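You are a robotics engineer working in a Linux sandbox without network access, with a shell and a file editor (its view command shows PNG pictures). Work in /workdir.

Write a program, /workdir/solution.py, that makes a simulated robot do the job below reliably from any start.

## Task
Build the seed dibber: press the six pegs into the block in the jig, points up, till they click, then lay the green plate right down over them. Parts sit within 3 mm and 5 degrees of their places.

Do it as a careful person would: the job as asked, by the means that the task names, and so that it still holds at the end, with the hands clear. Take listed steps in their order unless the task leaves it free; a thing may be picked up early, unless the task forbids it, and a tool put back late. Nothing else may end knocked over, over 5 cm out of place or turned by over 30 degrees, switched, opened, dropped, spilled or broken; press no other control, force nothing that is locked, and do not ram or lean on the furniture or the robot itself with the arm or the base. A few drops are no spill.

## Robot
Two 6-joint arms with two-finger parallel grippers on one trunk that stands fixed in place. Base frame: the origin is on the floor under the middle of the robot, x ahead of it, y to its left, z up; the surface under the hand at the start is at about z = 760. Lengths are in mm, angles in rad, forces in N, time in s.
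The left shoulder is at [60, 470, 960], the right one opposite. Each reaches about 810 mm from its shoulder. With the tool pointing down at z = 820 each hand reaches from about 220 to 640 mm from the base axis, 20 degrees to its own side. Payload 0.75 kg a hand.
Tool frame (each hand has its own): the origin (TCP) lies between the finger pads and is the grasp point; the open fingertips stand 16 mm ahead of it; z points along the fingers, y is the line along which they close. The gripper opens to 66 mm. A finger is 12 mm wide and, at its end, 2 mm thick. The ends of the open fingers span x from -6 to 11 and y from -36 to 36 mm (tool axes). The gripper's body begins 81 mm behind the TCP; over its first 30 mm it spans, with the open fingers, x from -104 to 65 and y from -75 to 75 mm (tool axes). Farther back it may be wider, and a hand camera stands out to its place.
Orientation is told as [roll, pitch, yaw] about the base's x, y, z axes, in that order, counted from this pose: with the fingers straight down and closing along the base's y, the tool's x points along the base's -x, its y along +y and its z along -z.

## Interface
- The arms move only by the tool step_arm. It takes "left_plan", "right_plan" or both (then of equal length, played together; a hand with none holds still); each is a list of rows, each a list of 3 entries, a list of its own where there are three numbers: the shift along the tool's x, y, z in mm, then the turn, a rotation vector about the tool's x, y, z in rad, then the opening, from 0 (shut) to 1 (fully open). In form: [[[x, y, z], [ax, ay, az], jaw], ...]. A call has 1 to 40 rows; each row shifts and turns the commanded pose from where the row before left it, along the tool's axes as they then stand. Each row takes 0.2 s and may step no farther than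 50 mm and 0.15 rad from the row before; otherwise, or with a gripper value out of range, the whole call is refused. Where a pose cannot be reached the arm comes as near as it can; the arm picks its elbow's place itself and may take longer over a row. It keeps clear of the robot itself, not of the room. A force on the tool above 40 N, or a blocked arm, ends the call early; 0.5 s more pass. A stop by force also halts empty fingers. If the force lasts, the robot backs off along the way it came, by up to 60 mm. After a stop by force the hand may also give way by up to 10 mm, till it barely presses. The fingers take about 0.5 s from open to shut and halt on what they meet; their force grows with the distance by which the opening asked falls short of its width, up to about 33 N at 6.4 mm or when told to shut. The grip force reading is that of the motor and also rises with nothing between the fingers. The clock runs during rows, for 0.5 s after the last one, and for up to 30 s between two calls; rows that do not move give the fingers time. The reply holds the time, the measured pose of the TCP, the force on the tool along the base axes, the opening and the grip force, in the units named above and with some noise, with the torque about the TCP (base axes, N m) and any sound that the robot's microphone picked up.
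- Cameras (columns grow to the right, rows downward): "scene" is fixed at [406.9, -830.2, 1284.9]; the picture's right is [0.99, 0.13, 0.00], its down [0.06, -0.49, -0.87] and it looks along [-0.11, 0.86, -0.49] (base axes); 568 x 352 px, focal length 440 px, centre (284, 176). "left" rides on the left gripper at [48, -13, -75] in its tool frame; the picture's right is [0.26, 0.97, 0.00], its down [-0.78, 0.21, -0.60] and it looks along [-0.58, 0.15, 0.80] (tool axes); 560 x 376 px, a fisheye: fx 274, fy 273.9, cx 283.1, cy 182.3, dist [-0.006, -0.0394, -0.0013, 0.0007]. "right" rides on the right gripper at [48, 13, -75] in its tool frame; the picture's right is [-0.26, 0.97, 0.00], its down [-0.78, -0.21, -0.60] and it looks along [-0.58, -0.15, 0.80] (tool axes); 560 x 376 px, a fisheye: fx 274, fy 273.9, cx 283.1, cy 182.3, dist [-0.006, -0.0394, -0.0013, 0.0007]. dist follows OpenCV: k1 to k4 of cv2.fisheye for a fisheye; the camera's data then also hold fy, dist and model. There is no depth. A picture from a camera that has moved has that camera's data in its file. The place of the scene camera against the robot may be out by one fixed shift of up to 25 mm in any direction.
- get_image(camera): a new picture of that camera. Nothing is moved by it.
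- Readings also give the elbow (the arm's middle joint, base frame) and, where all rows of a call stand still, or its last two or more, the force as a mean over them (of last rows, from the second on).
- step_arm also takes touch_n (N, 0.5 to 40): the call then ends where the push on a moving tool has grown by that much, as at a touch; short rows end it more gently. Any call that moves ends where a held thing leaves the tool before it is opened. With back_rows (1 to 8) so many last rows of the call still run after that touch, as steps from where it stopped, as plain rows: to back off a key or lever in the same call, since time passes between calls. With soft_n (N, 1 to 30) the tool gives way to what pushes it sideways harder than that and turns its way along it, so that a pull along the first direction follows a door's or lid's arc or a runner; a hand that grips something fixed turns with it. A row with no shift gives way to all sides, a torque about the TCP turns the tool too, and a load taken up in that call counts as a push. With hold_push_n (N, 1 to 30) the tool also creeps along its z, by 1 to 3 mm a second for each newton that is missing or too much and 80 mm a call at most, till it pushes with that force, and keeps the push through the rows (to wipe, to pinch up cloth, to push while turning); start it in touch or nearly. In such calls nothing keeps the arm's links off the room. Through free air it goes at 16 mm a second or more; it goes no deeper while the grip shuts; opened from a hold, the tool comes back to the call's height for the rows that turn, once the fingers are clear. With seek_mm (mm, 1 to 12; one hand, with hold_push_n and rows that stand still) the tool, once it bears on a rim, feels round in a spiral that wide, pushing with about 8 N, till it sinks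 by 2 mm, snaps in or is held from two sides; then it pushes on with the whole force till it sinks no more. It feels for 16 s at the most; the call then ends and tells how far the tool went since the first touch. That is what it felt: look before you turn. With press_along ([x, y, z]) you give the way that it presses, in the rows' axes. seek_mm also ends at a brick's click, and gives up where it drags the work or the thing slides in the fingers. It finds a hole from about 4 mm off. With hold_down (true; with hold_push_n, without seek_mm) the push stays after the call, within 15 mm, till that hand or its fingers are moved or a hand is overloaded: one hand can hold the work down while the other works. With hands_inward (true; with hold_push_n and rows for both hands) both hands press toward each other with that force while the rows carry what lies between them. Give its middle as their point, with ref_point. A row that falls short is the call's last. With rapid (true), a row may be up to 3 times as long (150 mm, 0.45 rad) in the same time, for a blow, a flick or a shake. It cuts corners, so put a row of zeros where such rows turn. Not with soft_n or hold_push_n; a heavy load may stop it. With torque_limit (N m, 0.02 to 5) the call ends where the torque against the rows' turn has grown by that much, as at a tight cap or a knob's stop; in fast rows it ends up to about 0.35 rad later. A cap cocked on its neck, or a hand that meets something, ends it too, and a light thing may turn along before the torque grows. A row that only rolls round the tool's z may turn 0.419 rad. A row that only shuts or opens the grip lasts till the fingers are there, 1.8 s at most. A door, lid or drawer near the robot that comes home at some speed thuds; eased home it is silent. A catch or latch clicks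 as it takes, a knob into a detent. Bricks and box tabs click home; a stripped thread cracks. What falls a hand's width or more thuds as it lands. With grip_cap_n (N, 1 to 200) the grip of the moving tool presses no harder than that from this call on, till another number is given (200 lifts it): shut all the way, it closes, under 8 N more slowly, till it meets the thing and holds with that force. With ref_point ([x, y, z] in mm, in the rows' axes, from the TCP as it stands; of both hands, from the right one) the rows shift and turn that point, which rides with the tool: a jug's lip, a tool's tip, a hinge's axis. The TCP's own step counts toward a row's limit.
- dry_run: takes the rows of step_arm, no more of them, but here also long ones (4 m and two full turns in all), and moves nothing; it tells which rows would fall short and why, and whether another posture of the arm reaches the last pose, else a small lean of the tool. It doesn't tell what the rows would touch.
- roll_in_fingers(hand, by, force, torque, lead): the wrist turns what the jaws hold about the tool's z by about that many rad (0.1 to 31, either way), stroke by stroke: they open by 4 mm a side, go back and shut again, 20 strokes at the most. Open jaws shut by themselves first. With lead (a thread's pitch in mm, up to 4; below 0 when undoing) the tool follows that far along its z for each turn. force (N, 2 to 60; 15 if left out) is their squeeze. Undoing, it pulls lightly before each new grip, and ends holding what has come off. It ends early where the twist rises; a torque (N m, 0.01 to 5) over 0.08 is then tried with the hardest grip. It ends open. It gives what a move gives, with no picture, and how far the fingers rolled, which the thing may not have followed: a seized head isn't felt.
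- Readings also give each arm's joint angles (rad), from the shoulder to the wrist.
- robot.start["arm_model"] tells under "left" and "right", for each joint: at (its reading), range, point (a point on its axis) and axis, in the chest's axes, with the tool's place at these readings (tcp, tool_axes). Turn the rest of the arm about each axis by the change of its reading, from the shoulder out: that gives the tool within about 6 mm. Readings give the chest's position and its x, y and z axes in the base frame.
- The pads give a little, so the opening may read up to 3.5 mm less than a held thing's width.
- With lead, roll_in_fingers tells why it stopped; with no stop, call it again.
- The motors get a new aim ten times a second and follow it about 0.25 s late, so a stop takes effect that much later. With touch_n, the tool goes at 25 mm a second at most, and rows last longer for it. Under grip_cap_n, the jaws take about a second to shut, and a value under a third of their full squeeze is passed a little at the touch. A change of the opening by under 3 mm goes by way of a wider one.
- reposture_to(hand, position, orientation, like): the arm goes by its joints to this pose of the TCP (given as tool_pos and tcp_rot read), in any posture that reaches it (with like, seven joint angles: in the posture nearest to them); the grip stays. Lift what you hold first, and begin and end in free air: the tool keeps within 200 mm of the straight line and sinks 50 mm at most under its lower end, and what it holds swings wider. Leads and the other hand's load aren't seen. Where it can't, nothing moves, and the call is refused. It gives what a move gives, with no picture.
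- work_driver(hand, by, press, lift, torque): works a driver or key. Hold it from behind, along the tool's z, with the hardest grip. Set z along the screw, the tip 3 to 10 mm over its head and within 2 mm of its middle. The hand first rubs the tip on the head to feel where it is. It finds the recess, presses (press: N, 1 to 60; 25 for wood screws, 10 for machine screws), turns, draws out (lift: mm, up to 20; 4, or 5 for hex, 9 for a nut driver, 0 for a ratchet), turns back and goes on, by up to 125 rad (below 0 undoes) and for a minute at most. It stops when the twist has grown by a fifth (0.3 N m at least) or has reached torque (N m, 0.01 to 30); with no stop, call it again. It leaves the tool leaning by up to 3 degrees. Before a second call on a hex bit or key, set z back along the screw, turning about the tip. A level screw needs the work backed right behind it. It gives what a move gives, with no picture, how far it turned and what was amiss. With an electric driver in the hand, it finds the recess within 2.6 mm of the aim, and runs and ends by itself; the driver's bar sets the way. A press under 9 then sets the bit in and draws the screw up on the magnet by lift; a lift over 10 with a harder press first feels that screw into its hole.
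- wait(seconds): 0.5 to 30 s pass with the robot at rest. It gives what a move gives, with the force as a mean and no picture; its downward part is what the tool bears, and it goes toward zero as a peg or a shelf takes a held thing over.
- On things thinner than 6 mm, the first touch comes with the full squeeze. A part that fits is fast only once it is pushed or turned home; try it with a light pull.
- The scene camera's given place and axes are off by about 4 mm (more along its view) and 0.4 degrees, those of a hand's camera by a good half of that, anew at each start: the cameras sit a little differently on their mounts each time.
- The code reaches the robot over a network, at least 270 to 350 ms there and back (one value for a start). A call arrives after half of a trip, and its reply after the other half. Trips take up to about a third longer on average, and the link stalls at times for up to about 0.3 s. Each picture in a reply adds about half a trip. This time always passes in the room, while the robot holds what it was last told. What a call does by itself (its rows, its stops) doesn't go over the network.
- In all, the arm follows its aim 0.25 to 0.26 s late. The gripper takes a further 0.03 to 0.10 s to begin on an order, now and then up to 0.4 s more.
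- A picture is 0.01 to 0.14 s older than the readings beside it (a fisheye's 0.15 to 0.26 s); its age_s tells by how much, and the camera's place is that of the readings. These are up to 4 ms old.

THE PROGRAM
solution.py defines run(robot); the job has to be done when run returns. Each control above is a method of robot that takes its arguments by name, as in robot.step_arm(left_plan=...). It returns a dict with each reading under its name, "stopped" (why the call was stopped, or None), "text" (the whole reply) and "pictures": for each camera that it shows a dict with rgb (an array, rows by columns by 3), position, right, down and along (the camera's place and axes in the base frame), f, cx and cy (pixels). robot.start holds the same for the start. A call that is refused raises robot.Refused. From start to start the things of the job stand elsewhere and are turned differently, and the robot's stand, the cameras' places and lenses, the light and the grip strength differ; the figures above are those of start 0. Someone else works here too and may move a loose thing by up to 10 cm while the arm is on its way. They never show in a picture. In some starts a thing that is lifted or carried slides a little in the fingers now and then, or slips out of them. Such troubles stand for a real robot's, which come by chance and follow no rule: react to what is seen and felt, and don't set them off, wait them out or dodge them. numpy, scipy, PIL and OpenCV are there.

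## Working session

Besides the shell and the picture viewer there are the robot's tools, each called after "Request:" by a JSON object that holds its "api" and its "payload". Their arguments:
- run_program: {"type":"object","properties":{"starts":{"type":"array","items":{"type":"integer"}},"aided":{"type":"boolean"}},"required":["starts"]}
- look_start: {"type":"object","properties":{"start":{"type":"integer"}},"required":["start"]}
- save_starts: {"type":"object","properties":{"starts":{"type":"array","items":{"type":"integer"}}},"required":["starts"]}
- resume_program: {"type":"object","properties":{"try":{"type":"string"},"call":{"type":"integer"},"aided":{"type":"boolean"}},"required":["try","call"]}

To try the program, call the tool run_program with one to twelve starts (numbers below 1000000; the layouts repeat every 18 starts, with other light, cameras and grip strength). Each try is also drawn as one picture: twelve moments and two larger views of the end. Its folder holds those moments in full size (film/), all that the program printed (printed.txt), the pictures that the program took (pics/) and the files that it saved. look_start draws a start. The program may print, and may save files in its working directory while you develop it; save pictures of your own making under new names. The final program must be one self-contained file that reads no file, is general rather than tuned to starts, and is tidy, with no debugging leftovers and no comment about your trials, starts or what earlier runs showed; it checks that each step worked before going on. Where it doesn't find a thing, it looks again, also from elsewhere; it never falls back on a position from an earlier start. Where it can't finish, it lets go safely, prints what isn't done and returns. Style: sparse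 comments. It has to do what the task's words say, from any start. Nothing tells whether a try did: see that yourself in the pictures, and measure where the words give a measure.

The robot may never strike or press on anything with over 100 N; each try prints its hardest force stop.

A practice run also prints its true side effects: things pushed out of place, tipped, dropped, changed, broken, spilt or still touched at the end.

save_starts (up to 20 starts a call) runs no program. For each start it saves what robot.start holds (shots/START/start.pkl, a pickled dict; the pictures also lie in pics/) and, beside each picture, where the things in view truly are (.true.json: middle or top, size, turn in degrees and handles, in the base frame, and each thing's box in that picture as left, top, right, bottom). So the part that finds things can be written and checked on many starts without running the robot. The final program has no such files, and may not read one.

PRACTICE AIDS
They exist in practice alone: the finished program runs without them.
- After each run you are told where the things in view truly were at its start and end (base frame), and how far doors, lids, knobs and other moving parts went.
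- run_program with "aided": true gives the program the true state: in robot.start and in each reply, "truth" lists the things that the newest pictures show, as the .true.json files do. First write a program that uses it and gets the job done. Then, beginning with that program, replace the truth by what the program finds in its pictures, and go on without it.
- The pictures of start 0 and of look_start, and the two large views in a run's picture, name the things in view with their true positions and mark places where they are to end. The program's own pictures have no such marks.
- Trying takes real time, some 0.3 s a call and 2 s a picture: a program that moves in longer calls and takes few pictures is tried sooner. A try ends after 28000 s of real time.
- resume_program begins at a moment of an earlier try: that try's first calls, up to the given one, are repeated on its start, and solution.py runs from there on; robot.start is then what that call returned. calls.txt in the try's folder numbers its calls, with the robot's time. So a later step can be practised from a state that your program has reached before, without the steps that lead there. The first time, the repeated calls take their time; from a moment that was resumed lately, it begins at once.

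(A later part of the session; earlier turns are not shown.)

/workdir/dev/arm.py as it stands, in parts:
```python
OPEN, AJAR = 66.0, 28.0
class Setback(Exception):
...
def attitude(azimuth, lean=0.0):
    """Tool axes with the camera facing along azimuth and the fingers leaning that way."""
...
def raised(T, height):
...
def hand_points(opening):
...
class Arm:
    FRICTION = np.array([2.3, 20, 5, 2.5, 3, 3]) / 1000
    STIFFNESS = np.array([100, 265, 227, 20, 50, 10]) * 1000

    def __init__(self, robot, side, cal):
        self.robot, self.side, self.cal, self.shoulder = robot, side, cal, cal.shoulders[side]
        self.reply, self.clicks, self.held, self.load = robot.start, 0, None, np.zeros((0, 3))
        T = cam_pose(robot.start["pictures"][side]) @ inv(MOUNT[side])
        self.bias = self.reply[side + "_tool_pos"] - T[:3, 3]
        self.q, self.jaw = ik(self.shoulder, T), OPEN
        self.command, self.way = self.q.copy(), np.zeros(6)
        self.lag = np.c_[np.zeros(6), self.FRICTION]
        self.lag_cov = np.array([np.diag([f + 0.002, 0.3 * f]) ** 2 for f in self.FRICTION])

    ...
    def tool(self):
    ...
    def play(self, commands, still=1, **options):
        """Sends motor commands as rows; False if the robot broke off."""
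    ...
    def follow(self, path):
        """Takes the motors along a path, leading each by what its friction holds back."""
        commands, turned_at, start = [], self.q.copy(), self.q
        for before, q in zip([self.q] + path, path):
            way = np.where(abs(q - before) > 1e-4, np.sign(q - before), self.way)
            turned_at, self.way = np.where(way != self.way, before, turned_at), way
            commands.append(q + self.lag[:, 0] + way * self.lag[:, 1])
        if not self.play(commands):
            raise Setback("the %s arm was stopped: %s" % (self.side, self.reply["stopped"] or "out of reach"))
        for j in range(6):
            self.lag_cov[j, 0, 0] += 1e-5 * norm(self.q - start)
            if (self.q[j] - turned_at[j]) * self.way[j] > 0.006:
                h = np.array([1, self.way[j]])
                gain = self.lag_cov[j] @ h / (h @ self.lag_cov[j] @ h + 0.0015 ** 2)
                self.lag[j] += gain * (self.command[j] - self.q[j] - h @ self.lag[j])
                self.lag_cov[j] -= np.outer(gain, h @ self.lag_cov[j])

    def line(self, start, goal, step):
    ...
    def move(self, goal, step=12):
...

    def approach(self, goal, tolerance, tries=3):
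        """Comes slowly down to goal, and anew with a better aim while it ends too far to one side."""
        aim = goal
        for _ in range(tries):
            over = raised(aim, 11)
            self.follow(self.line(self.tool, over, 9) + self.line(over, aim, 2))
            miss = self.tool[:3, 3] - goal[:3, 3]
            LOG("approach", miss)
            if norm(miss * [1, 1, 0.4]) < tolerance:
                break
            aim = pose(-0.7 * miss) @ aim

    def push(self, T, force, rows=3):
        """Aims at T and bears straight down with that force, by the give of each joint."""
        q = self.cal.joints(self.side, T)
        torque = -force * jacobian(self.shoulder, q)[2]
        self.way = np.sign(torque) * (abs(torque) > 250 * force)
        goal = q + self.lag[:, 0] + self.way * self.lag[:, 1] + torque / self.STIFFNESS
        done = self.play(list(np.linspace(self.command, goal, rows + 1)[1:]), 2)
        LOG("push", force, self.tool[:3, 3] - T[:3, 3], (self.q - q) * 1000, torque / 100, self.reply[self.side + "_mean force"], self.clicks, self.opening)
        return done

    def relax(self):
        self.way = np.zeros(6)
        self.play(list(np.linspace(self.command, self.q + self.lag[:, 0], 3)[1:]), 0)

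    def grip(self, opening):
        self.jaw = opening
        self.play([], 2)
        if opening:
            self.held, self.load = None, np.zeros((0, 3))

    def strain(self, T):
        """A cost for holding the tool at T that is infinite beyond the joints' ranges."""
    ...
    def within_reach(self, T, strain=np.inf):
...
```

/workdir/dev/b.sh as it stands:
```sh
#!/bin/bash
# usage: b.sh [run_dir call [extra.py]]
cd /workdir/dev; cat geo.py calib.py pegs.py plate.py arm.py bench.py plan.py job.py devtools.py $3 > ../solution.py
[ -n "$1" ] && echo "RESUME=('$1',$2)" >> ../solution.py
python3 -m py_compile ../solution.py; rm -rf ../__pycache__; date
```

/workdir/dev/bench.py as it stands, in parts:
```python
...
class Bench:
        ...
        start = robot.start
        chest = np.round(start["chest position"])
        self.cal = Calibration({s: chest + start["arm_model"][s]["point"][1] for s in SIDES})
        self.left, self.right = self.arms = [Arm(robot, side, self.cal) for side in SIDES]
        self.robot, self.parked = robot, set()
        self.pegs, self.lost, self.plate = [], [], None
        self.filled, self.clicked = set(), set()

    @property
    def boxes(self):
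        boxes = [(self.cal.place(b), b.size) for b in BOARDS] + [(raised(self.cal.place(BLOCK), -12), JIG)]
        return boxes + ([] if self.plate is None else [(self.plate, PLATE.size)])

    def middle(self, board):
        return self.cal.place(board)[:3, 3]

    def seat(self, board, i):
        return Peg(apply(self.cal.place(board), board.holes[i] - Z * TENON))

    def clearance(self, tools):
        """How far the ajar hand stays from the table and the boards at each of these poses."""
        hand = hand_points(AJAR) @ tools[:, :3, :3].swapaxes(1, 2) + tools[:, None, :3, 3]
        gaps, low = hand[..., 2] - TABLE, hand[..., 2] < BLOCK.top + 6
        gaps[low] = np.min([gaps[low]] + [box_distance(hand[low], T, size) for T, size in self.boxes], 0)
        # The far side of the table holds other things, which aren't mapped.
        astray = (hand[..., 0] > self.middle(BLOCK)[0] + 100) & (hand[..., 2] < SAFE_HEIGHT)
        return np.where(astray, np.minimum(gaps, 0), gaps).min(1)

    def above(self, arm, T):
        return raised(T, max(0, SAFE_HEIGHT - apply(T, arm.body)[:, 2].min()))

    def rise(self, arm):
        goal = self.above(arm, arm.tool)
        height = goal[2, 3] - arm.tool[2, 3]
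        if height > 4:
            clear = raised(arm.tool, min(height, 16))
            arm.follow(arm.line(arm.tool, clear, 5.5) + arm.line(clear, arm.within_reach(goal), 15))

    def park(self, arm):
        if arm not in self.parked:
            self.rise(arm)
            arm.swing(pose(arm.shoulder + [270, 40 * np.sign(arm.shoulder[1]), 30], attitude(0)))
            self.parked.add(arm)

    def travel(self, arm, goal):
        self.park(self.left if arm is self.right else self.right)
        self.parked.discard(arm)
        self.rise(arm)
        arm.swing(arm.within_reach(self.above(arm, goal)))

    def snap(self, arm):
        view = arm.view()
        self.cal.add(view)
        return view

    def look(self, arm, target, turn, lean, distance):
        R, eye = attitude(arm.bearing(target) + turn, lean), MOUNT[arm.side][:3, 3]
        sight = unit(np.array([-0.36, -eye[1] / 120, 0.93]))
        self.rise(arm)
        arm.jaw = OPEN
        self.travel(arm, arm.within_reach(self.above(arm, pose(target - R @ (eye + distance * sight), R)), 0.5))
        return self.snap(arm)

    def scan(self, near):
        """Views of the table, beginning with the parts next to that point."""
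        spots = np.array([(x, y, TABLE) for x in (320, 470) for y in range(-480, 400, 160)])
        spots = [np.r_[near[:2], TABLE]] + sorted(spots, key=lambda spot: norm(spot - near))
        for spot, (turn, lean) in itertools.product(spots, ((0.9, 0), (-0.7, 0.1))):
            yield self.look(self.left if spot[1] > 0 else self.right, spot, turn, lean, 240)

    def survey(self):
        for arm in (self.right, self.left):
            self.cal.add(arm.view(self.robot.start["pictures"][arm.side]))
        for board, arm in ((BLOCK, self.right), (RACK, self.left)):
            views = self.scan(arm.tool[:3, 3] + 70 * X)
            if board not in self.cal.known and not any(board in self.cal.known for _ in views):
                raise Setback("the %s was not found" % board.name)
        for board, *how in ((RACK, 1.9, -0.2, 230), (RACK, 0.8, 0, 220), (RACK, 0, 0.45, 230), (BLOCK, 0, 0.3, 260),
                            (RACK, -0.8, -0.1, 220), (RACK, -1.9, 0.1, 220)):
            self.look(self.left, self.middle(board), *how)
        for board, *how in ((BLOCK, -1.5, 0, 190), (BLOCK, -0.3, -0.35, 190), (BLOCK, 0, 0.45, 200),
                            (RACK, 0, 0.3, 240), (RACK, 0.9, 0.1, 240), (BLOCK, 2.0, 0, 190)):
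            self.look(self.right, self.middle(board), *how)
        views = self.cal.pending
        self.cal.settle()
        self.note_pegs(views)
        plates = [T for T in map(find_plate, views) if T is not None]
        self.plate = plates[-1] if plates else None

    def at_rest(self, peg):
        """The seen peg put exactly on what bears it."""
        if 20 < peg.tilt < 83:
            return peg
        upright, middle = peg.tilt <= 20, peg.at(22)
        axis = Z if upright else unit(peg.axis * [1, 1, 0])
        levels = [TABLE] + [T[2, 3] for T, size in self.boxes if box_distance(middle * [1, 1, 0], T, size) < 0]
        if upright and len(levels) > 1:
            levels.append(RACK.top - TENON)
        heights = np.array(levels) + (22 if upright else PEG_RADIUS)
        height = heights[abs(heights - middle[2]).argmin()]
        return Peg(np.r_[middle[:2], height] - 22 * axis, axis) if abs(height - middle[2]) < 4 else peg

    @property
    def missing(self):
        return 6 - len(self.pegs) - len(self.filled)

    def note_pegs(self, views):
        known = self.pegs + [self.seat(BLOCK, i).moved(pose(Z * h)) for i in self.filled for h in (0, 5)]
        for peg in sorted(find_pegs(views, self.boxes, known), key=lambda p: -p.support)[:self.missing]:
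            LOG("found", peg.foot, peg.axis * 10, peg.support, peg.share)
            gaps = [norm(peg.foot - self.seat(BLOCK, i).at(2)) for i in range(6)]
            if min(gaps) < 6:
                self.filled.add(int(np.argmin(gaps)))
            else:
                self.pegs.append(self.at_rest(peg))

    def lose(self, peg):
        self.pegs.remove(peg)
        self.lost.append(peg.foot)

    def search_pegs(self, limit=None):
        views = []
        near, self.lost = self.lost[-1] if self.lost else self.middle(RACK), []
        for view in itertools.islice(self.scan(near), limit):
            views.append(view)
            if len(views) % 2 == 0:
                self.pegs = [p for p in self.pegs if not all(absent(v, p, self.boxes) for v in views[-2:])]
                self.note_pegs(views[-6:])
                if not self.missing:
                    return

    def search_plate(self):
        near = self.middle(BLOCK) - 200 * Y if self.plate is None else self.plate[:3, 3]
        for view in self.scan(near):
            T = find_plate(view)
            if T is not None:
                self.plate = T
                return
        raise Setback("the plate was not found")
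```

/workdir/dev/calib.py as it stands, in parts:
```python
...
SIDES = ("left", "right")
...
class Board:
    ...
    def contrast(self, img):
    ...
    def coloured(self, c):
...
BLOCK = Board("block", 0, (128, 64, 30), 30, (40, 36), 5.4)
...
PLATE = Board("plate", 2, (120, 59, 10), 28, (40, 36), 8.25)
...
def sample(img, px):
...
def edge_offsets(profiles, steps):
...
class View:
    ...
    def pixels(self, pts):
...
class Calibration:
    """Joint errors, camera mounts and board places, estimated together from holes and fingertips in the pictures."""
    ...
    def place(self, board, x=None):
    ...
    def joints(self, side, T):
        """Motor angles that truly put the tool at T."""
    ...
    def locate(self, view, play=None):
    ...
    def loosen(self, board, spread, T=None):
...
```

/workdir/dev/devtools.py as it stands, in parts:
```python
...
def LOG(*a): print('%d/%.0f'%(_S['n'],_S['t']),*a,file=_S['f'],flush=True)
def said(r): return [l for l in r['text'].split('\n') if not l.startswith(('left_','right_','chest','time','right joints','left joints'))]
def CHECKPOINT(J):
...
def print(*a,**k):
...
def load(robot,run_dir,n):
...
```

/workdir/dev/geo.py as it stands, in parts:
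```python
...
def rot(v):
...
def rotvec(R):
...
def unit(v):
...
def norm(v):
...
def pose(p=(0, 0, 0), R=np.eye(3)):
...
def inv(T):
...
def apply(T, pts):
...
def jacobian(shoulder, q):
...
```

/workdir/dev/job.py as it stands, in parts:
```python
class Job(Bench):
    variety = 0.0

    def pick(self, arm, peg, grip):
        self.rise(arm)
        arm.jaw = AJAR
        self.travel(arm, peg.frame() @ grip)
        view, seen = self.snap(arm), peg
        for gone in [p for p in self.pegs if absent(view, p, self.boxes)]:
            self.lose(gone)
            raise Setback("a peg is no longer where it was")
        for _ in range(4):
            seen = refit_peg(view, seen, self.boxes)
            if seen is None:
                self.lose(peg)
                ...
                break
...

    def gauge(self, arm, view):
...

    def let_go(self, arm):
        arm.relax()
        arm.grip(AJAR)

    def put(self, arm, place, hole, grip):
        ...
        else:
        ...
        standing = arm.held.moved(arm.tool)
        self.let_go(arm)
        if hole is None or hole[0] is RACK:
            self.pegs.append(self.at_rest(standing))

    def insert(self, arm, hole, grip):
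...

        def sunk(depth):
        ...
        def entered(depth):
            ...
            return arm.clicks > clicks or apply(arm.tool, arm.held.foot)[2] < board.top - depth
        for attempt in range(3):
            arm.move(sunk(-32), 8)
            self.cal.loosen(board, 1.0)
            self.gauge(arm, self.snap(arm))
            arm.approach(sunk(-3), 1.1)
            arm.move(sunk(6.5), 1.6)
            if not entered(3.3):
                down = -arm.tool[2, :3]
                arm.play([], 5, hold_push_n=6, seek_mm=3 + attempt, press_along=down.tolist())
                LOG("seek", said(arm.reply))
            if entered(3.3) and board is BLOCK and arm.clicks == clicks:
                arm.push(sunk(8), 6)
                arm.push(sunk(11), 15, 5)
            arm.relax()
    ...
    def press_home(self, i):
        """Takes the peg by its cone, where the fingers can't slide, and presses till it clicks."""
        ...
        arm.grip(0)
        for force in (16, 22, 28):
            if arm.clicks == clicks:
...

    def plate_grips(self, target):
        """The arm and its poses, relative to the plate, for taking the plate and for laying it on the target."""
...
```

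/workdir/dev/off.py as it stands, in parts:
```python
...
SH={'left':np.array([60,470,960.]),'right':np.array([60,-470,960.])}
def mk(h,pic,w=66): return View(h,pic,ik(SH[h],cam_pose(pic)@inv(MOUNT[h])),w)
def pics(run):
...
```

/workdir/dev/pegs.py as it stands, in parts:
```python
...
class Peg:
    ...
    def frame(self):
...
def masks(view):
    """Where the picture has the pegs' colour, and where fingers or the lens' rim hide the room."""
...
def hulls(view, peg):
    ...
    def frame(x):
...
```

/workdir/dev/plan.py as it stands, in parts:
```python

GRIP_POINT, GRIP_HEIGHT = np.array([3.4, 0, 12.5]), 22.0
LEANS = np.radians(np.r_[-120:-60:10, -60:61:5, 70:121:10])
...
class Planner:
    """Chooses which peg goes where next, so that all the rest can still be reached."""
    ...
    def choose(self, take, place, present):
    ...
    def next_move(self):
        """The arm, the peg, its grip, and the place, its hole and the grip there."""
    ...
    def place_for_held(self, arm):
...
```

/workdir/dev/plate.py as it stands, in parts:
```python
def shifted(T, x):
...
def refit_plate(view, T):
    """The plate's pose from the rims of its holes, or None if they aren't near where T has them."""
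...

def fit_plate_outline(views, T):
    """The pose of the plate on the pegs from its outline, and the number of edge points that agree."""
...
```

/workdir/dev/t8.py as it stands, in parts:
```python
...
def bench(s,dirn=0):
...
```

```bash
cd /workdir; grep -E "push|seek|entered|plan|laid|plate" runs/015_start4/log.txt | cut -c1-230; echo; grep -E "push|seek|entered|plan" runs/015_start1/log.txt | cut -c1-230; python3 lay.py 2>/dev/null | head -40; cat dev/off.py dev/mont.py
```

```text
26/58 plan 7.3 right [348.5 -58.3 760. ] 0 -> [ 445.1 -240.   778. ] ('block', 1) lean 0.0 direct 0.0 0.0 0.0
39/92 entered [ 0.   1.1 -3.9] [-1.4, -1.6, 6.9]
39/92 entered [ 0.   1.1 -3.9] [-1.4, -1.6, 6.9]
40/94 push 6 [-0.2  0.9  0.8] [ 0.2 -1.2 -0.9  4.8  1.1  2.6] [-0.  27.3 15.   0.2  0.2 -0. ] [1.1, 0.49, 9.35] 0 13.5
41/96 push 15 [-1.3  0.2 -1.7] [0.1 3.2 1.2 5.  0.6 2.5] [-0.  68.2 37.4  0.5  0.4 -0. ] [0.82, -0.24, 15.27] 1 13.5
42/97 entered [ -1.6   0.4 -12.6] [-2.0, -2.0, 2.2]
44/100 plan 7.5 right [326.    7.9 760. ] 0 -> [ 481.9 -160.5  778. ] ('block', 4) lean 0.0 direct 0.0 0.0 0.0
58/128 entered [ 0.1  0.4 -4.1] [0.0, -0.6, 5.0]
58/128 entered [ 0.1  0.4 -4.1] [0.0, -0.6, 5.0]
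59/130 push 6 [0.1 0.2 0.5] [ 0.7 -2.   1.9 -1.3 -2.5 -1. ] [-0.  31.7 16.7  0.3  0.1 -0. ] [2.95, 1.8, 9.3] 1 13.5
60/132 push 15 [-0.9 -0.7 -1.8] [ 0.6 -1.8  9.9 -1.7 -8.7 -0.6] [-0.  79.3 41.6  0.7  0.3  0. ] [3.69, 1.95, 15.38] 2 13.5
61/134 entered [ -1.   -0.8 -12.6] [1.0, 1.0, 0.9]
63/137 plan 7.6 right [507.5 -65.6 760. ] 0 -> [ 445.6 -159.6  778. ] ('block', 5) lean 15.0 direct 0.8 0.4 0.3
76/162 entered [ 0.3  0.5 -3.8] [-1.0, -1.5, 6.7]
76/162 entered [ 0.3  0.5 -3.8] [-1.0, -1.5, 6.7]
77/164 push 6 [-0.2 -0.   1. ] [ 0.1 -3.1  2.   0.5 -0.7  8.5] [-0.  29.6 17.5 -0.1  3.1 -0. ] [2.69, 1.58, 10.2] 2 13.5
78/166 push 15 [-1.4 -1.5 -2. ] [-0.8  1.   5.6  0.9 -1.3  8.3] [-0.  74.1 43.6 -0.3  7.8 -0. ] [7.1, 4.97, 15.87] 3 13.5
79/168 entered [ -1.6  -1.6 -12.9] [-1.5, -0.6, -1.0]
81/171 plan 7.0 right [436.4 -73.  760. ] 0 -> [ 445.  -199.8  778. ] ('block', 3) lean 0.0 direct 0.0 0.0 0.0
95/198 entered [-0.7 -0.4 -4.8] [-1.9, -2.2, 6.5]
95/198 entered [-0.7 -0.4 -4.8] [-1.9, -2.2, 6.5]
96/200 push 6 [-0.5 -0.1 -0.1] [ 1.4 -1.   2.  -2.7 -0.6  1.5] [-0.  28.4 15.3  0.3  0.1 -0. ] [1.77, 1.85, 9.85] 3 13.5
97/202 push 15 [-0.6 -0.4 -1.8] [ 0.1  1.   5.1 -0.4 -6.4 -0.7] [-0.  71.  38.1  0.6  0.2  0. ] [3.95, 2.57, 14.93] 4 13.5
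98/203 entered [ -0.5  -0.4 -12.7] [-0.4, 0.1, 1.0]
100/206 plan 7.1 right [437.7  87.1 760. ] 0 -> [ 480.9 -200.4  778. ] ('block', 2) lean 30.0 direct 3.3 1.4 1.9
113/233 entered [-0.5 -0.1 -4.4] [-0.8, -0.7, 6.5]
113/233 entered [-0.5 -0.1 -4.4] [-0.8, -0.7, 6.5]
114/235 push 6 [-0.7 -0.   0.4] [ 1.3 -4.8  7.   0.1 -6.2 -3.1] [-0.  29.3 15.4 -4.7 -1.3 -0. ] [-0.16, 1.7, 9.6] 4 13.3
115/237 push 15 [-0.9 -0.4 -1.6] [  5.8  -3.7   7.2 -15.3 -12.6  -7.7] [ -0.   73.3  38.4 -11.6  -3.3   0. ] [1.84, 5.94, 17.22] 5 13.3
116/238 entered [ -0.5  -0.6 -12.3] [-1.4, -0.4, 0.7]
118/241 plan 3.9 right [476.6  74.8 760. ] 0 -> [ 480.6 -240.2  778. ] ('block', 0) lean 30.0 direct 3.9 1.9 2.0
131/268 entered [ 0.7  0.4 -4. ] [-0.2, -0.1, 7.1]
131/268 entered [ 0.7  0.4 -4. ] [-0.2, -0.1, 7.1]
132/270 push 6 [0.3 0.2 1. ] [ 0.7 -4.3  3.6  0.7 -5.5 -5.8] [-0.  28.1 14.6 -4.5 -1.7  0. ] [0.01, 1.9, 10.41] 5 13.5
133/272 push 15 [ 0.1  0.3 -1.5] [  7.1  -1.7   2.5 -16.5 -12.9  -3.6] [ -0.   70.1  36.4 -11.3  -4.4   0. ] [4.58, 5.85, 18.21] 6 13.5
134/274 entered [  0.5   0.  -12.2] [-2.7, -0.2, 2.2]
141/285 plate [ 400.5 -411.7  788.2] [  0.1  -0.1 -85.7]
143/288 plate [ 400.4 -411.8  788. ] [  0.   -0.1 -85.7]
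148/298 held plate [4.2 0.  6.9] [ 4.2 -0.2  6.7] 57.8
152/311 push 4 [ 1.4 -0.3  0.2] [ 0.5 -1.2  1.6 -7.5 -6.5  7.3] [-0.  19.6 10.4  0.2  0.1 -0. ] [1.76, 1.38, 7.21] 6 57.8
159/323 laid [ 2.6  0.1 -0.4] [-1.   5.5 -0.1] 71

26/61 plan 19.3 right [325.4 -24.1 760. ] 0 -> [ 430.7 -101.6  778. ] ('block', 3) lean 0.0 direct 0.0 0.0 0.0
40/100 entered [ 0.5 -0.2 -3.7] [-1.0, -2.0, 5.7]
40/100 entered [ 0.5 -0.2 -3.7] [-1.0, -2.0, 5.7]
41/102 push 6 [ 0.4 -0.2  1.1] [-2.5 -2.8  1.4  4.7 -1.1  3.1] [-0.  31.9 16.9  0.7  0.4 -0. ] [1.93, 1.33, 8.64] 0 13.5
42/104 push 15 [-1.3 -1.8 -2.8] [-4.4  1.5  7.4 10.6 -2.   5. ] [-0.  79.8 42.1  1.7  0.9 -0. ] [1.9, 0.55, 14.84] 1 13.5
43/106 entered [ -1.5  -1.7 -13.8] [2.8, 3.5, 3.5]
45/108 plan 19.7 right [267.8  53.1 760. ] 0 -> [ 430.5 -141.6  778. ] ('block', 5) lean 0.0 direct 0.1 0.1 0.0
60/138 entered [ 0.2  0.2 -3.1] [-0.1, -1.2, 3.9]
61/147 seek ['the right tool went since the first touch: [1.0, 0.2, -6.2]', 'stopped in row 5 (right hand): it sank and bears again, or is held from two sides; the commanded pose is now the measured one']
61/147 entered [  1.3   0.9 -10. ] [-0.8, -0.1, 2.0]
62/149 push 6 [ 0.6 -0.2 -2.4] [ -6.2   1.2   7.   14.3 -14.5 -10.3] [-0.  30.3 16.2  0.6  0.3  0. ] [3.99, 3.78, 7.93] 1 13.4
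63/152 push 15 [-1.  -1.8 -2.4] [ -7.   -2.7  14.2  15.8 -12.6  -8.6] [-0.  75.7 40.4  1.6  0.8 -0. ] [6.21, 4.53, 15.21] 2 13.4
64/153 entered [ -1.4  -1.5 -13.3] [2.7, 2.4, 1.5]
66/156 plan 20.0 right [364.4  41.5 774. ] 0 -> [ 394.6 -101.2  778. ] ('block', 2) lean 10.0 direct 0.3 0.2 0.2
81/185 entered [ 1.2  1.5 -3.2] [-0.6, 0.0, 5.4]
82/202 seek ['the right tool went since the first touch: [0.9, 0.3, -9.5]', 'heard: snap', 'stopped in row 5 (right hand): it sank and bears again, or is held from two sides; the commanded pose is now the measured one']
82/202 entered [  2.4   1.8 -12.8] [0.6, -0.4, 2.8]
83/204 entered [  2.2   1.8 -12.7] [-1.0, -1.8, -1.1]
85/206 plan 20.0 left [471.1  48.  760. ] 0 -> [431.6 -60.8 778. ] ('block', 1) lean 20.0 direct 1.7 0.6 1.1
103/246 entered [ 0.2 -0.2 -5.3] [2.0, -4.1, 4.3]
103/246 entered [ 0.2 -0.2 -5.3] [2.0, -4.1, 4.3]
104/248 push 6 [-0.3  1.  -0.3] [ -0.8  -7.7  16.5   4.9 -10.8   0.1] [ 0.  38.9 21.6  0.1  4.   0. ] [4.44, -5.52, 9.31] 0 13.5
105/250 push 15 [-1.8  3.2 -1.4] [-0.9 -5.  11.5  6.2  7.6 -0.3] [ 0.  97.3 54.   0.3 10.  -0. ] [3.83, -3.65, 15.49] 0 13.6
107/251 entered [-0.1  0.1 -8.3] [5.8, -7.5, 3.8]
--- 0 [333.4, 120.2, 1052.3] [324.8, -140.5, 1061.9] [ 406.9 -830.2 1284.9] 440.0 (352, 568, 3) (376, 560, 3) 274.0 [-0.0, -0.0, 960.0]
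   depth plate [488.0, -303.0, 783.0] [120.0, 59.0, 10.0] -94.0 0
   dibber block [465.0, -50.0, 778.0] [128.0, 64.0, 24.0] -90.0 0
   peg rack [470.0, 187.0, 773.0] [84.0, 126.0, 26.0] -87.0 0
   plate rest [488.0, -303.0, 769.0] [100.0, 44.0, 18.0] -94.0 0
   pegs [([299.0, 43.0, 786.0], 0), ([339.0, 142.0, 786.0], 0), ([382.0, 69.0, 786.0], 0), ([469.0, 208.0, 800.0], 0), ([494.0, 41.0, 786.0], 0), ([511.0, 210.0, 800.0], 0)] {(15.0, 15.0, 52.0)}
    [('blunt pencil', [630.0, -228.0, 763.0]), ('ink pad', [605.0, -7.0, 766.0]), ('ink pad lid', [605.0, 67.0, 762.0]), ('mount board card', [615.0, 190.0, 761.0]), ('rubber stamp', [600.0, -100.0, 799.0])]
--- 1 [343.3, 85.8, 982.3] [380.5, -173.1, 982.6] [ 871.9  344.  1086.7] 476.5 (352, 568, 3) (376, 560, 3) 274.0 [0.0, -0.2, 959.9]
   depth plate [378.0, -259.0, 783.0] [120.0, 59.0, 10.0] -75.0 0
   dibber block [415.0, -100.0, 778.0] [128.0, 64.0, 24.0] -90.0 0
   peg rack [354.0, 60.0, 773.0] [84.0, 126.0, 26.0] -56.0 0
   plate rest [378.0, -259.0, 769.0] [100.0, 44.0, 18.0] -75.0 0
   pegs [([269.0, 53.0, 786.0], 0), ([313.0, 126.0, 767.0], 90), ([327.0, -24.0, 786.0], 0), ([365.0, 42.0, 800.0], 0), ([388.0, 135.0, 786.0], 0), ([472.0, 50.0, 786.0], 0)] {(15.0, 15.0, 52.0)}
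    [('blunt pencil', [580.0, -278.0, 763.0]), ('blunt pencil', [610.0, -278.0, 763.0]), ('ink pad', [555.0, -57.0, 766.0]), ('ink pad lid', [555.0, 17.0, 762.0]), ('mount board card', [565.0, 140.0, 761.0]), ('rubber stamp', [550.0, -150.0, 799.0])]
--- 2 [282.8, 66.5, 1072.4] [359.8, -213.2, 1055.8] [1039.   -81.4 1216.9] 483.6 (352, 568, 3) (376, 560, 3) 274.0 [0.1, -0.0, 959.8]
   depth plate [353.0, -383.0, 783.0] [120.0, 59.0, 10.0] -128.0 0
   dibber block [415.0, -150.0, 778.0] [128.0, 64.0, 24.0] -90.0 0
   peg rack [347.0, 13.0, 773.0] [84.0, 126.0, 26.0] -79.0 0
   plate rest [353.0, -383.0, 769.0] [100.0, 44.0, 18.0] -128.0 0
   pegs [([300.0, 105.0, 786.0], 0), ([310.0, -15.0, 800.0], 0), ([351.0, -7.0, 800.0], 0), ([398.0, 115.0, 786.0], 0), ([424.0, -2.0, 786.0], 0), ([487.0, 130.0, 786.0], 0)] {(15.0, 15.0, 52.0)}
    [('blunt pencil', [580.0, -328.0, 763.0]), ('blunt pencil', [610.0, -328.0, 763.0]), ('front bottom slat', [680.0, -110.0, 813.0]), ('ink pad', [555.0, -107.0, 766.0]), ('ink pad lid', [555.0, -33.0, 762.0]), ('rubber stamp', [550.0, -200.0, 799.0])]
--- 3 [336.3, 111.3, 982.2] [350.0, -229.4, 1052.9] [1020.8 -178.5 1221.8] 483.6 (352, 568, 3) (376, 560, 3) 274.0 [0.1, 0.1, 960.0]
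   depth plate [410.0, -303.0, 783.0] [120.0, 59.0, 10.0] -98.0 0
   dibber block [415.0, -100.0, 778.0] [128.0, 64.0, 24.0] -90.0 0
   peg rack [358.0, 66.0, 773.0] [84.0, 126.0, 26.0] -85.0 0
   plate rest [410.0, -303.0, 769.0] [100.0, 44.0, 18.0] -98.0 0
   pegs [([318.0, 42.0, 800.0], 0), ([326.0, 190.0, 786.0], 0), ([357.0, 87.0, 800.0], 0), ([360.0, 45.0, 800.0], 0), ([476.0, 39.0, 786.0], 0), ([479.0, 165.0, 786.0], 0)] {(15.0, 15.0, 52.0)}
    [('blunt pencil', [580.0, -278.0, 763.0]), ('blunt pencil', [610.0, -278.0, 763.0]), ('ink pad', [555.0, -57.0, 766.0]), ('ink pad lid', [555.0, 17.0, 762.0]), ('mount board card', [565.0, 140.0, 761.0]), ('rubber stamp', [550.0, -150.0, 799.0])]
--- 4 [353.4, 10.9, 980.3] [342.4, -240.5, 1098.7] [1083.5 -221.7 1134.3] 483.6 (352, 568, 3) (376, 560, 3) 274.0 [-0.1, -0.0, 960.0]
   depth plate [403.0, -412.0, 783.0] [120.0, 59.0, 10.0] -85.0 0
   dibber block [465.0, -200.0, 778.0] [128.0, 64.0, 24.0] -90.0 0
   peg rack [430.0, -10.0, 773.0] [84.0, 126.0, 26.0] -90.0 0
   plate rest [403.0, -412.0, 769.0] [100.0, 44.0, 18.0] -85.0 0
   pegs [([326.0, 7.0, 786.0], 0), ([349.0, -59.0, 786.0], 0), ([437.0, -73.0, 786.0], 0), ([437.0, 87.0, 786.0], 0), ([476.0, 75.0, 786.0], 0), ([508.0, -65.0, 786.0], 0)] {(15.0, 15.0, 52.0)}
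    [('front bottom slat', [730.0, -160.0, 813.0]), ('ink pad', [605.0, -157.0, 766.0]), ('ink pad lid', [605.0, -83.0, 762.0]), ('mount board card', [615.0, 40.0, 761.0]), ('rubber stamp', [600.0, -250.0, 799.0])]
--- 5 [341.4, 94.0, 1038.9] [332.5, -254.6, 1095.9] [ 999.5   84.5 1177.2] 483.6 (352, 568, 3) (376, 560, 3) 274.0 [-0.1, 0.0, 960.0]
   depth plate [379.0, -358.0, 783.0] [120.0, 59.0, 10.0] -126.0 0
   dibber block [415.0, -150.0, 778.0] [128.0, 64.0, 24.0] -90.0 0
   peg rack [380.0, 40.0, 773.0] [84.0, 126.0, 26.0] -90.0 0
   plate rest [379.0, -358.0, 769.0] [100.0, 44.0, 18.0] -126.0 0
import pickle,time,json,glob,sys,os
from PIL import Image
LOG=print
for _f in ('geo.py','calib.py','pegs.py','plate.py','arm.py','bench.py','plan.py'): exec(compile(open('/workdir/dev/'+_f).read(),_f,'exec'))
np.set_printoptions(precision=1,suppress=True,linewidth=180)
SH={'left':np.array([60,470,960.]),'right':np.array([60,-470,960.])}
def mk(h,pic,w=66): return View(h,pic,ik(SH[h],cam_pose(pic)@inv(MOUNT[h])),w)
def pics(run):
    d=sorted(glob.glob(f'/workdir/runs/{run}*'))[-1] if not os.path.isdir(f'/workdir/runs/{run}') else f'/workdir/runs/{run}'; out=[]
    for f in sorted(glob.glob(d+'/pics/*.png')):
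        h=f.split('_')[-1][:-4]
        if h=='scene': continue
        p=json.load(open(f[:-4]+'.json')); p['rgb']=np.array(Image.open(f).convert('RGB')); out.append((os.path.basename(f)[:-4],h,p))
    out[0],out[1]=out[1],out[0]
    return out
import sys,glob
from PIL import Image,ImageDraw
d=sorted(glob.glob(f'/workdir/runs/{sys.argv[1]}*'))[-1]
F=sorted(glob.glob(d+'/pics/*.png')); sel=eval('F['+sys.argv[2]+']') if ':' in sys.argv[2] else [f for n in sys.argv[2].split(',') for f in F if f.split('/')[-1].startswith('%03d'%int(n))]
box=tuple(map(int,sys.argv[3].split(','))) if len(sys.argv)>3 else (0,0,560,376); z=float(sys.argv[4]) if len(sys.argv)>4 else 1
w,h=int((box[2]-box[0])*z),int((box[3]-box[1])*z); c=min(len(sel),max(1,1700//w))
W=Image.new('RGB',(w*c,h*((len(sel)+c-1)//c)))
for i,f in enumerate(sel):
    m=Image.open(f).convert('RGB').crop(box).resize((w,h),Image.BICUBIC).point(lambda v:255*(v/255)**0.75); ImageDraw.Draw(m).text((3,3),f.split('/')[-1],fill=(255,0,0)); W.paste(m,(w*(i%c),h*(i//c)))
W.save('/workdir/pics/m1.png')
```

```bash
cd /workdir; ls runs/015_start4/pics | grep png | tail -8; cd dev; python3 mont.py 015_start4 -4: 0,0,560,376 1.4
```

```text
154_right.png
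158_right.png
169_right.png
172_right.png
174_right.png
179_right.png
190_right.png
192_right.png
```

View /workdir/pics/m1.png

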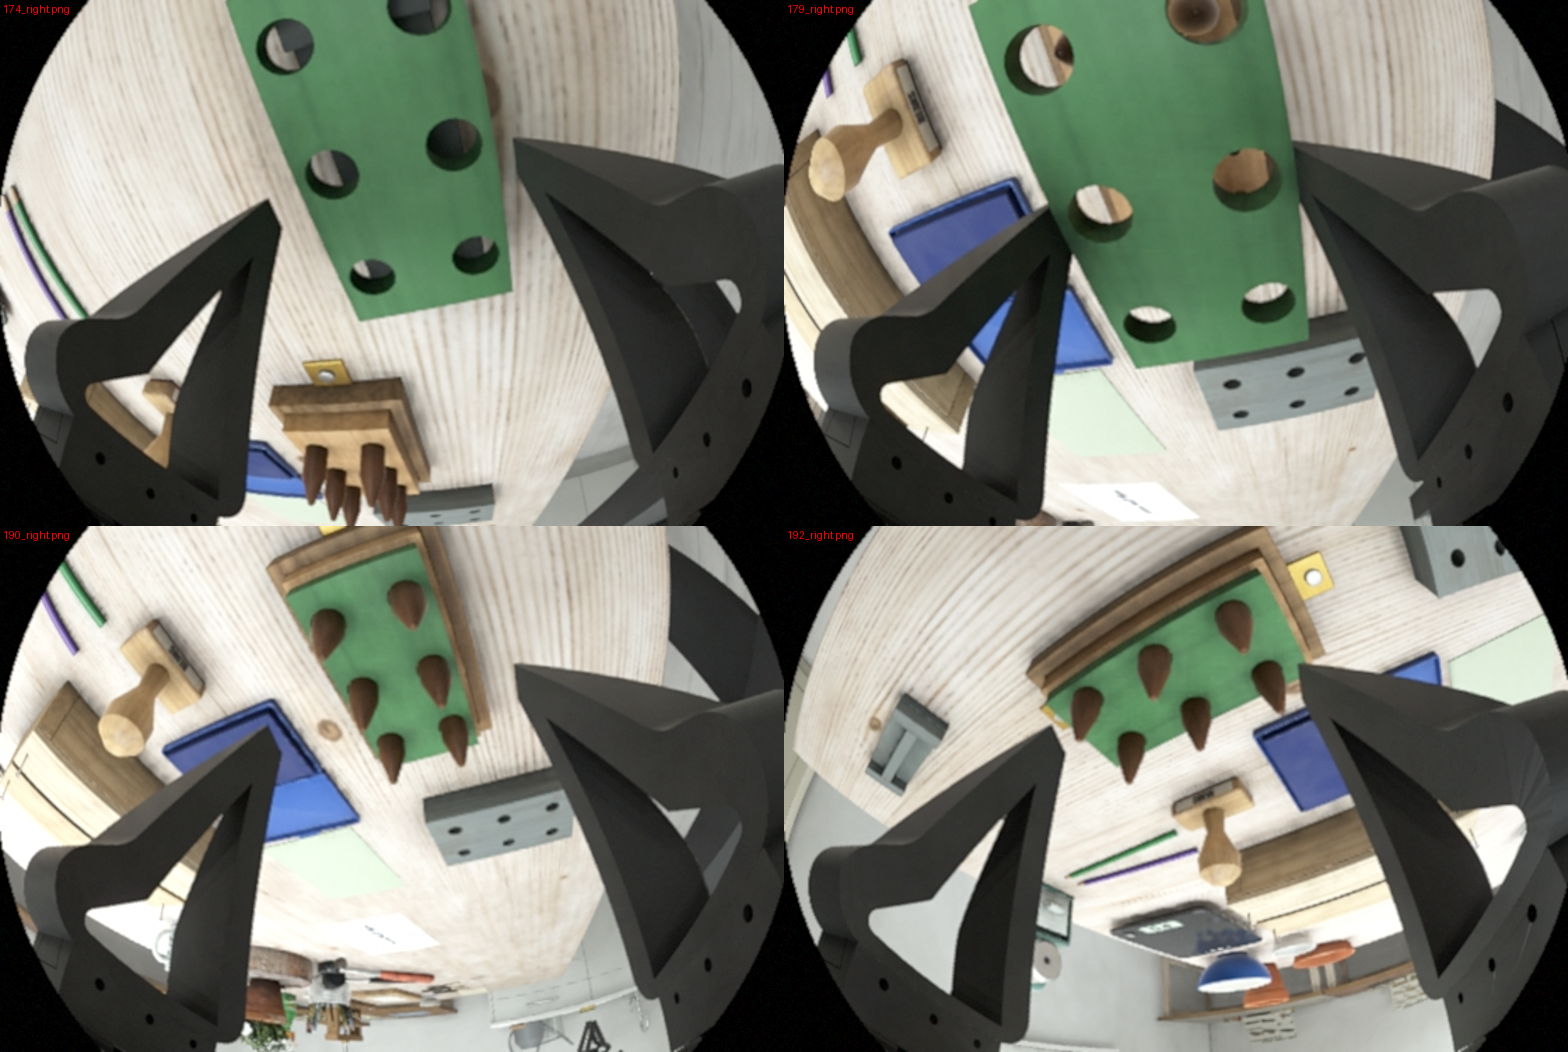

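```bash
cd /workdir/dev; cat > t10.py <<'EOF'
exec(open('off.py').read())
d=pickle.load(open(sorted(glob.glob('/workdir/runs/015_start4/c*.pkl'),key=lambda f:int(f.split('/c')[-1][:-4]))[-1],'rb'))
cal=Calibration(SH); cal.x=d['x']
P=pics('015_start4')[-2:]
views=[mk(h,p) for n,h,p in P]
for v in views: cal.locate(v)
target=raised(cal.place(BLOCK),10)
for vs in (views,views[:1],views[1:]):
  for dz in (0,-5,5):
    T,s=fit_plate_outline(vs,raised(target,dz),[Peg(apply(cal.place(BLOCK),h-Z*12)) for h in BLOCK.holes])
    print(len(vs),dz,T[:3,3]-target[:3,3],np.degrees(rotvec(T[:3,:3]@target[:3,:3].T)),s)
EOF
python3 - <<'EOF'
s=open('/workdir/dev/plate.py').read()
i=s.index('def fit_plate_outline')
s=s[:i]+'''def fit_plate_outline(views, T, pegs):
    """The pose of the plate on the pegs from the edges of its face, and the number of edge points that agree."""
    spread = np.array([1, 1, 10, 5, 5, 1])
    for reach in (16, 5):
        marks, steps = [], np.arange(-reach, reach + 0.1, 0.25)
        for view, out in itertools.product(views, (X, Y, -X, -Y)):
            covered = masks(view)[1].copy()
            for _, px in (hull for peg in pegs for hull in hulls(view, peg)):
                cv2.fillConvexPoly(covered, px.round().astype(np.int32), 1)
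            along = np.cross(Z, out)
            pts = (out / 2 + np.linspace(-0.45, 0.45, 20)[:, None] * along) * PLATE.size
            px, ahead, outside = (view.pixels(apply(T, pts + d)) for d in (0, along, out))
            normals = unit(ahead - px)[:, ::-1] * [1, -1]
            normals *= np.sign((normals * (outside - px)).sum(1))[:, None]
            profiles = sample(PLATE.contrast(view.smooth), px[:, None] + normals[:, None] * steps[:, None])
            edge = px + normals * edge_offsets(-profiles, steps)[:, None]
            good = PLATE.coloured(sample(view.smooth, edge - 3 * normals)) & (profiles[:, -1] < 0.6 * profiles.max(1))
            good &= sample(cv2.dilate(covered, np.ones((7, 7))), edge) == 0
            marks.append((view, pts[good], edge[good], normals[good]))

        def misfit(x):
            gaps = [((v.pixels(apply(shifted(T, x * spread), p)) - e) * n).sum(1) for v, p, e, n in marks]
            return np.concatenate([x] + gaps)
        result = least_squares(misfit, np.zeros(6), loss="soft_l1")
        T = shifted(T, result.x * spread)
    return T, int((abs(result.fun[6:]) < 1.5).sum())
'''
open('/workdir/dev/plate.py','w').write(s)
EOF
export OMP_NUM_THREADS=1; python3 t10.py
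```

```text
2 0 [ 1.4 -1.2 -1.1] [ 0.5 -0.4  0.3] 93
2 -5 [ 1.4 -1.2 -1.1] [ 0.5 -0.4  0.3] 93
2 5 [ 1.4 -1.2 -1.1] [ 0.5 -0.5  0.4] 92
1 0 [ 1.8 -0.9 -1.6] [1.1 0.2 0.4] 46
1 -5 [ 1.8 -0.8 -1.6] [1.1 0.1 0.4] 45
1 5 [ 1.8 -0.8 -1.7] [ 1.1 -0.1  0.4] 45
1 0 [ 1.1 -1.3 -1.3] [ 0.2 -0.1  0. ] 48
1 -5 [ 1.1 -1.3 -1.3] [ 0.2 -0.1  0. ] 48
1 5 [ 1.1 -1.3 -1.2] [ 0.2 -0.1 -0. ] 48
```

```bash
cd /workdir/dev; python3 - <<'EOF'
import re
def sub(path,a,b):
    s=open(path).read(); assert s.count(a)==1,(path,a,s.count(a)); open(path,'w').write(s.replace(a,b))
def between(path,a,b,new):
    s=open(path).read(); i=s.index(a); j=s.index(b,i) if b else len(s); open(path,'w').write(s[:i]+new+s[j:])
open('ed.py','w').write('''def sub(path,a,b):
    s=open(path).read(); assert s.count(a)==1,(path,a,s.count(a)); open(path,'w').write(s.replace(a,b))
def between(path,a,b,new):
    s=open(path).read(); i=s.index(a); j=s.index(b,i) if b else len(s); open(path,'w').write(s[:i]+new+s[j:])
''')
between('arm.py','    def approach(','    def relax(','''    def approach(self, goal, tolerance, tries=3):
        """Comes slowly down to goal, and anew with a better aim while it ends too far to one side."""
        aim = goal
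        for _ in range(tries):
            over = raised(aim, 11)
            self.follow(self.line(self.tool, over, 9) + self.line(over, aim, 2))
            miss = self.tool[:3, 3] - goal[:3, 3]
            explained = self.cal.tool(self.side, self.command - self.lead)
            LOG("approach", miss, self.tool[:3, 3] - explained[:3, 3])
            if norm(miss * [1, 1, 0.4]) < tolerance:
                break
            aim = pose(0.5 * (explained[:3, 3] - self.tool[:3, 3])) @ goal

    def press(self, T, forces):
        """Bears straight down at T, by the give of each joint, with one force after the other till a click."""
        clicks, trim, self.way = self.clicks, np.zeros(6), np.eye(6)[1]
        for force in forces:
            height = self.tool[2, 3] - T[2, 3]
            if self.clicks > clicks or height < -6:
                break
            trim += 0.5 * (self.cal.joints(self.side, raised(T, height)) - self.q)
            q = self.cal.joints(self.side, raised(T, min(height, 0)))
            goal = q + self.lead + trim - force * jacobian(self.shoulder, q)[2] / self.STIFFNESS
            done = self.play(list(np.linspace(self.command, goal, 4)[1:]), 2)
            LOG("press", force, self.tool[:3, 3] - T[:3, 3], (self.q - q) * 1000, trim * 1000, self.reply.get(self.side + "_mean force"), self.clicks, self.opening)
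            if not done:
                break

''')
sub('arm.py','STIFFNESS = np.array([100, 265, 227, 20, 50, 10]) * 1000','STIFFNESS = np.array([100, 250, 250, 28, 50, 10]) * 1000')
sub('arm.py','''    @property
    def body(self):''','''    @property
    def lead(self):
        return self.lag[:, 0] + self.way * self.lag[:, 1]

    @property
    def body(self):''')
sub('arm.py','commands.append(q + self.lag[:, 0] + way * self.lag[:, 1])','commands.append(q + self.lead)')
sub('arm.py','''        self.reply, self.clicks, self.held, self.load = robot.start, 0, None, np.zeros((0, 3))
''','''        self.reply, self.clicks = robot.start, 0
        self.held, self.plate, self.load = None, None, np.zeros((0, 3))
''')
sub('arm.py','            self.held, self.load = None, np.zeros((0, 3))','            self.held, self.plate, self.load = None, None, np.zeros((0, 3))')

s=open('plan.py').read()
s+='''
    def grip_in_block(self, i):
        station, rest = self.station(self.seats[i]), self.present - {self.seats[i]}
        arm, lean = self.choose(0, self.seats[i], rest)
        return self.bench.arms[arm], station.grip(rest, arm, lean)
'''
open('plan.py','w').write(s)

between('job.py','        for attempt in range(3):\n            arm.move(sunk(-32)','            arm.relax()\n            if arm.clicks == clicks','''        for attempt in range(3):
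            arm.move(sunk(-32), 8)
            self.cal.loosen(board, 1.0)
            self.gauge(arm, self.snap(arm))
            arm.approach(sunk(-3), 1.1)
            arm.move(sunk(8), 1.6)
            if not entered(3.3):
                down = -arm.tool[2, :3]
                arm.play([], 5, hold_push_n=6, seek_mm=3 + attempt, press_along=down.tolist())
                LOG("seek", said(arm.reply))
            if entered(3.3) and board is BLOCK and arm.clicks == clicks:
                arm.press(sunk(8.5), (5, 11, 16, 17))
''')
between('job.py','        for force in (16, 22, 28):','        self.let_go(arm)\n        if arm.clicks == clicks and','''        arm.press(goal, (8, 14, 18, 22, 26))
''')
between('job.py','    def plate_grips(',None,'''    @property
    def plate_seat(self):
        return raised(self.cal.place(BLOCK), PLATE.size[2])

    def laying(self, arm, grips):
        """For grips on the plate, the tool's poses that lay it either way round, and their costs."""
        tools = np.array([self.plate_seat @ pose(R=rot(Z * turn)) @ grips for turn in (0, math.pi)])
        return tools, arm.strain(tools) + arm.strain(raised(tools, 55))

    def plate_grip(self):
        shapes = np.array(list(itertools.product(range(-30, 31, 15), (9.5, 8, 6), (0, math.pi), LEANS[9:-9])))
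        grips = np.array([pose([x, 0, 4.9 * abs(math.sin(lean)) - depth], attitude(spin, lean)) @ pose(-FINGERTIP)
                          for x, depth, spin, lean in shapes])
        tools = self.plate @ grips
        base = abs(shapes[:, 0]) / 3 - shapes[:, 1] + 30 * shapes[:, 3] ** 2 + self.variety * np.random.random(len(grips))
        base += 8 * np.maximum(2 - self.clearance(tools, OPEN, self.boxes[:-1]), 0)
        costs = np.array([base + arm.strain(tools) + arm.strain(raised(tools, 65)) + self.laying(arm, grips)[1].min(0)
                          for arm in self.arms])
        if not np.isfinite(costs).any():
            raise Setback("the plate is out of reach")
        arm, grip = np.unravel_index(costs.argmin(), costs.shape)
        LOG("plate grip", SIDES[arm], shapes[grip], costs.min())
        return self.arms[arm], grips[grip]

    def take_plate(self):
        self.search_plate()
        arm, grip = self.plate_grip()
        self.travel(arm, self.plate @ grip, OPEN)
        for height in (22, 0):
            seen = refit_plate(arm.view(), self.plate)
            if seen is None:
                raise Setback("the plate is not seen where it was")
            LOG("plate", seen[:3, 3], np.degrees(rotvec(seen[:3, :3])))
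            self.plate = seen
            arm.approach(raised(seen @ grip, height), 2.0, 2)
        arm.grip(0)
        if not -5 < arm.opening - PLATE.size[1] < 2:
            raise Setback("the fingers did not close on the plate")
        arm.plate = inv(arm.tool) @ self.plate
        arm.plate[1, 3] = 0
        arm.load = apply(arm.plate, np.array(list(itertools.product((-0.5, 0.5), (-0.5, 0.5), [-1]))) * PLATE.size)

    def lay_plate(self, arm):
        way = self.laying(arm, inv(arm.plate))[1].argmin()

        def over(height):
            return raised(self.laying(arm, inv(arm.plate))[0][way], height)
        self.travel(arm, over(0))
        for look in range(4):
            seen = refit_plate(arm.view(), arm.tool @ arm.plate)
            LOG("held plate", arm.plate[:3, 3], None if seen is None else (inv(arm.tool) @ seen)[:3, 3], arm.opening)
            if arm.opening < PLATE.size[1] - 8:
                raise Setback("the plate has left the fingers")
            if seen is not None:
                arm.plate = inv(arm.tool) @ seen
            if look and norm(arm.tool[:3, 3] - over(45)[:3, 3]) < 3:
                break
            arm.approach(over(45), 1.5, 2)
        for height in (20, 8, -2):
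            arm.move(over(height), 2.5)
            LOG("lowered", arm.tool[:3, 3] - over(height)[:3, 3])
            if arm.tool[2, 3] > over(height + 7)[2, 3] and height > 10:
                raise Setback("the plate rests on the points of the pegs")
        arm.press(over(0), [4])
        self.let_go(arm, OPEN)
        self.plate, self.laid = self.plate_seat, True

    def plate_gap(self):
        """How far the plate's highest corner stands above where it belongs."""
        seat = self.plate_seat
        views = [self.look(self.right, seat[:3, 3], turn, 0.25, 190) for turn in (0.9, -0.9)]
        T, support = fit_plate_outline(views, seat, [self.seat(BLOCK, i) for i in range(6)])
        LOG("laid", T[:3, 3] - seat[:3, 3], np.degrees(rotvec(T[:3, :3] @ seat[:3, :3].T)), support)
        if support < 40 or norm(T[:2, 3] - seat[:2, 3]) > 6:
            self.laid = False
            raise Setback("the plate is not over the pegs")
        return T[2, 3] - seat[2, 3] + abs(T[2, :2]) @ PLATE.size[:2] / 2

    def press_plate(self):
        """Presses on the plate with the shut fingers, between the pegs of each half."""
        for x in (-20, 20):
            tools = np.array([self.plate_seat @ pose(X * x, attitude(spin, 0)) @ pose(-FINGERTIP)
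                              for spin in np.arange(4) * math.pi / 2])
            arm = min(self.arms, key=lambda a: a.strain(tools).min())
            goal = tools[arm.strain(tools).argmin()]
            self.travel(arm, goal, 0)
            arm.approach(raised(goal, 36), 1.5)
            for height in (24, 12, 0):
                arm.move(raised(goal, height), 2.5)
                if arm.tool[2, 3] > goal[2, 3] + height + 8:
                    break
            else:
                arm.press(goal, [6])

    def step(self):
        """Does the next thing; True once all is done."""
        for arm in self.arms:
            if arm.held:
                return self.put(arm, *Planner(self).place_for_held(arm))
            if arm.plate is not None:
                return self.lay_plate(arm)
        if self.filled - self.clicked:
            self.press_home(min(self.filled - self.clicked))
        elif self.missing and (self.lost or not self.pegs):
            self.search_pegs(8 if self.pegs else None)
            if self.missing and not self.pegs:
                raise Setback("a peg was not found")
        elif self.pegs:
            arm, peg, grip, destination = Planner(self).next_move()
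            self.pick(arm, peg, grip)
            self.put(arm, *destination)
        elif not self.laid:
            self.take_plate()
        elif self.plate_gap() > 2.2:
            self.press_plate()
            raise Setback("the plate was not right down")
        else:
            return True

    def recover(self):
        """Finds out what the hands still hold."""
        for arm in self.arms:
            if not arm.jaw:
                arm.grip(0)
                if arm.held and arm.opening < 5:
                    self.lost.append(arm.tool[:3, 3])
                if arm.plate is not None and arm.opening < 5:
                    self.plate = arm.tool @ arm.plate
                if arm.opening < 5:
                    self.rise(arm)
                if arm.opening < 5 or not len(arm.load):
                    arm.grip(min(OPEN, max(AJAR, arm.opening + 12)))

    def build(self):
        for setbacks in range(8):
            self.variety = min(0.5 * setbacks, 3)
            try:
                self.recover()
                if not self.cal.settled:
                    self.survey()
                CHECKPOINT(self)
                while not self.step():
                    CHECKPOINT(self)
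                    pass
                return True
            except Setback as setback:
                print("Setback:", setback)
        return False


def run(robot):
    job = Job(robot)
    print("done" if job.build() else "not done")
''')
sub('job.py','''    def let_go(self, arm):
        arm.relax()
        arm.grip(AJAR)''','''    def let_go(self, arm, opening=AJAR):
        arm.relax()
        arm.grip(opening)''')
sub('job.py','''        self.rise(arm)
        arm.jaw = AJAR
        self.travel(arm, peg.frame() @ grip)''','''        self.travel(arm, peg.frame() @ grip, AJAR)''')
sub('job.py','''        self.rise(arm)
        arm.jaw, clicks = AJAR, arm.clicks
        self.travel(arm, self.seat(BLOCK, i).frame() @ grip)''','''        clicks = arm.clicks
        self.travel(arm, self.seat(BLOCK, i).frame() @ grip, AJAR)''')
sub('job.py','    variety = 0.0\n','    variety, laid = 0.0, False\n')
sub('bench.py','''    def travel(self, arm, goal):
        self.park(self.left if arm is self.right else self.right)
        self.parked.discard(arm)
        self.rise(arm)
''','''    def travel(self, arm, goal, opening=0):
        self.park(self.left if arm is self.right else self.right)
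        self.parked.discard(arm)
        self.rise(arm)
        arm.jaw = opening
''')
sub('bench.py','''        self.rise(arm)
        arm.jaw = OPEN
        self.travel(arm, arm.within_reach(self.above(arm, pose(target - R @ (eye + distance * sight), R)), 0.5))
''','''        goal = self.above(arm, pose(target - R @ (eye + distance * sight), R))
        self.travel(arm, arm.within_reach(goal, 0.5), OPEN)
''')
sub('bench.py','''    def clearance(self, tools):
        """How far the ajar hand stays from the table and the boards at each of these poses."""
        hand = hand_points(AJAR) @''','''    def clearance(self, tools, opening=AJAR, boxes=None):
        """How far the hand stays from the table and the boards at each of these poses."""
        hand = hand_points(opening) @''')
sub('bench.py','for T, size in self.boxes], 0)\n        # The far','for T, size in boxes or self.boxes], 0)\n        # The far')
sub('plan.py','GRIP_POINT, GRIP_HEIGHT = np.array([3.4, 0, 12.5]), 22.0','FINGERTIP, GRIP_POINT, GRIP_HEIGHT = np.array([3.4, 0, 16]), np.array([3.4, 0, 12.5]), 22.0')
EOF
./b.sh 015_start11 109
```

```text
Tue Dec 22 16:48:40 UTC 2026
```

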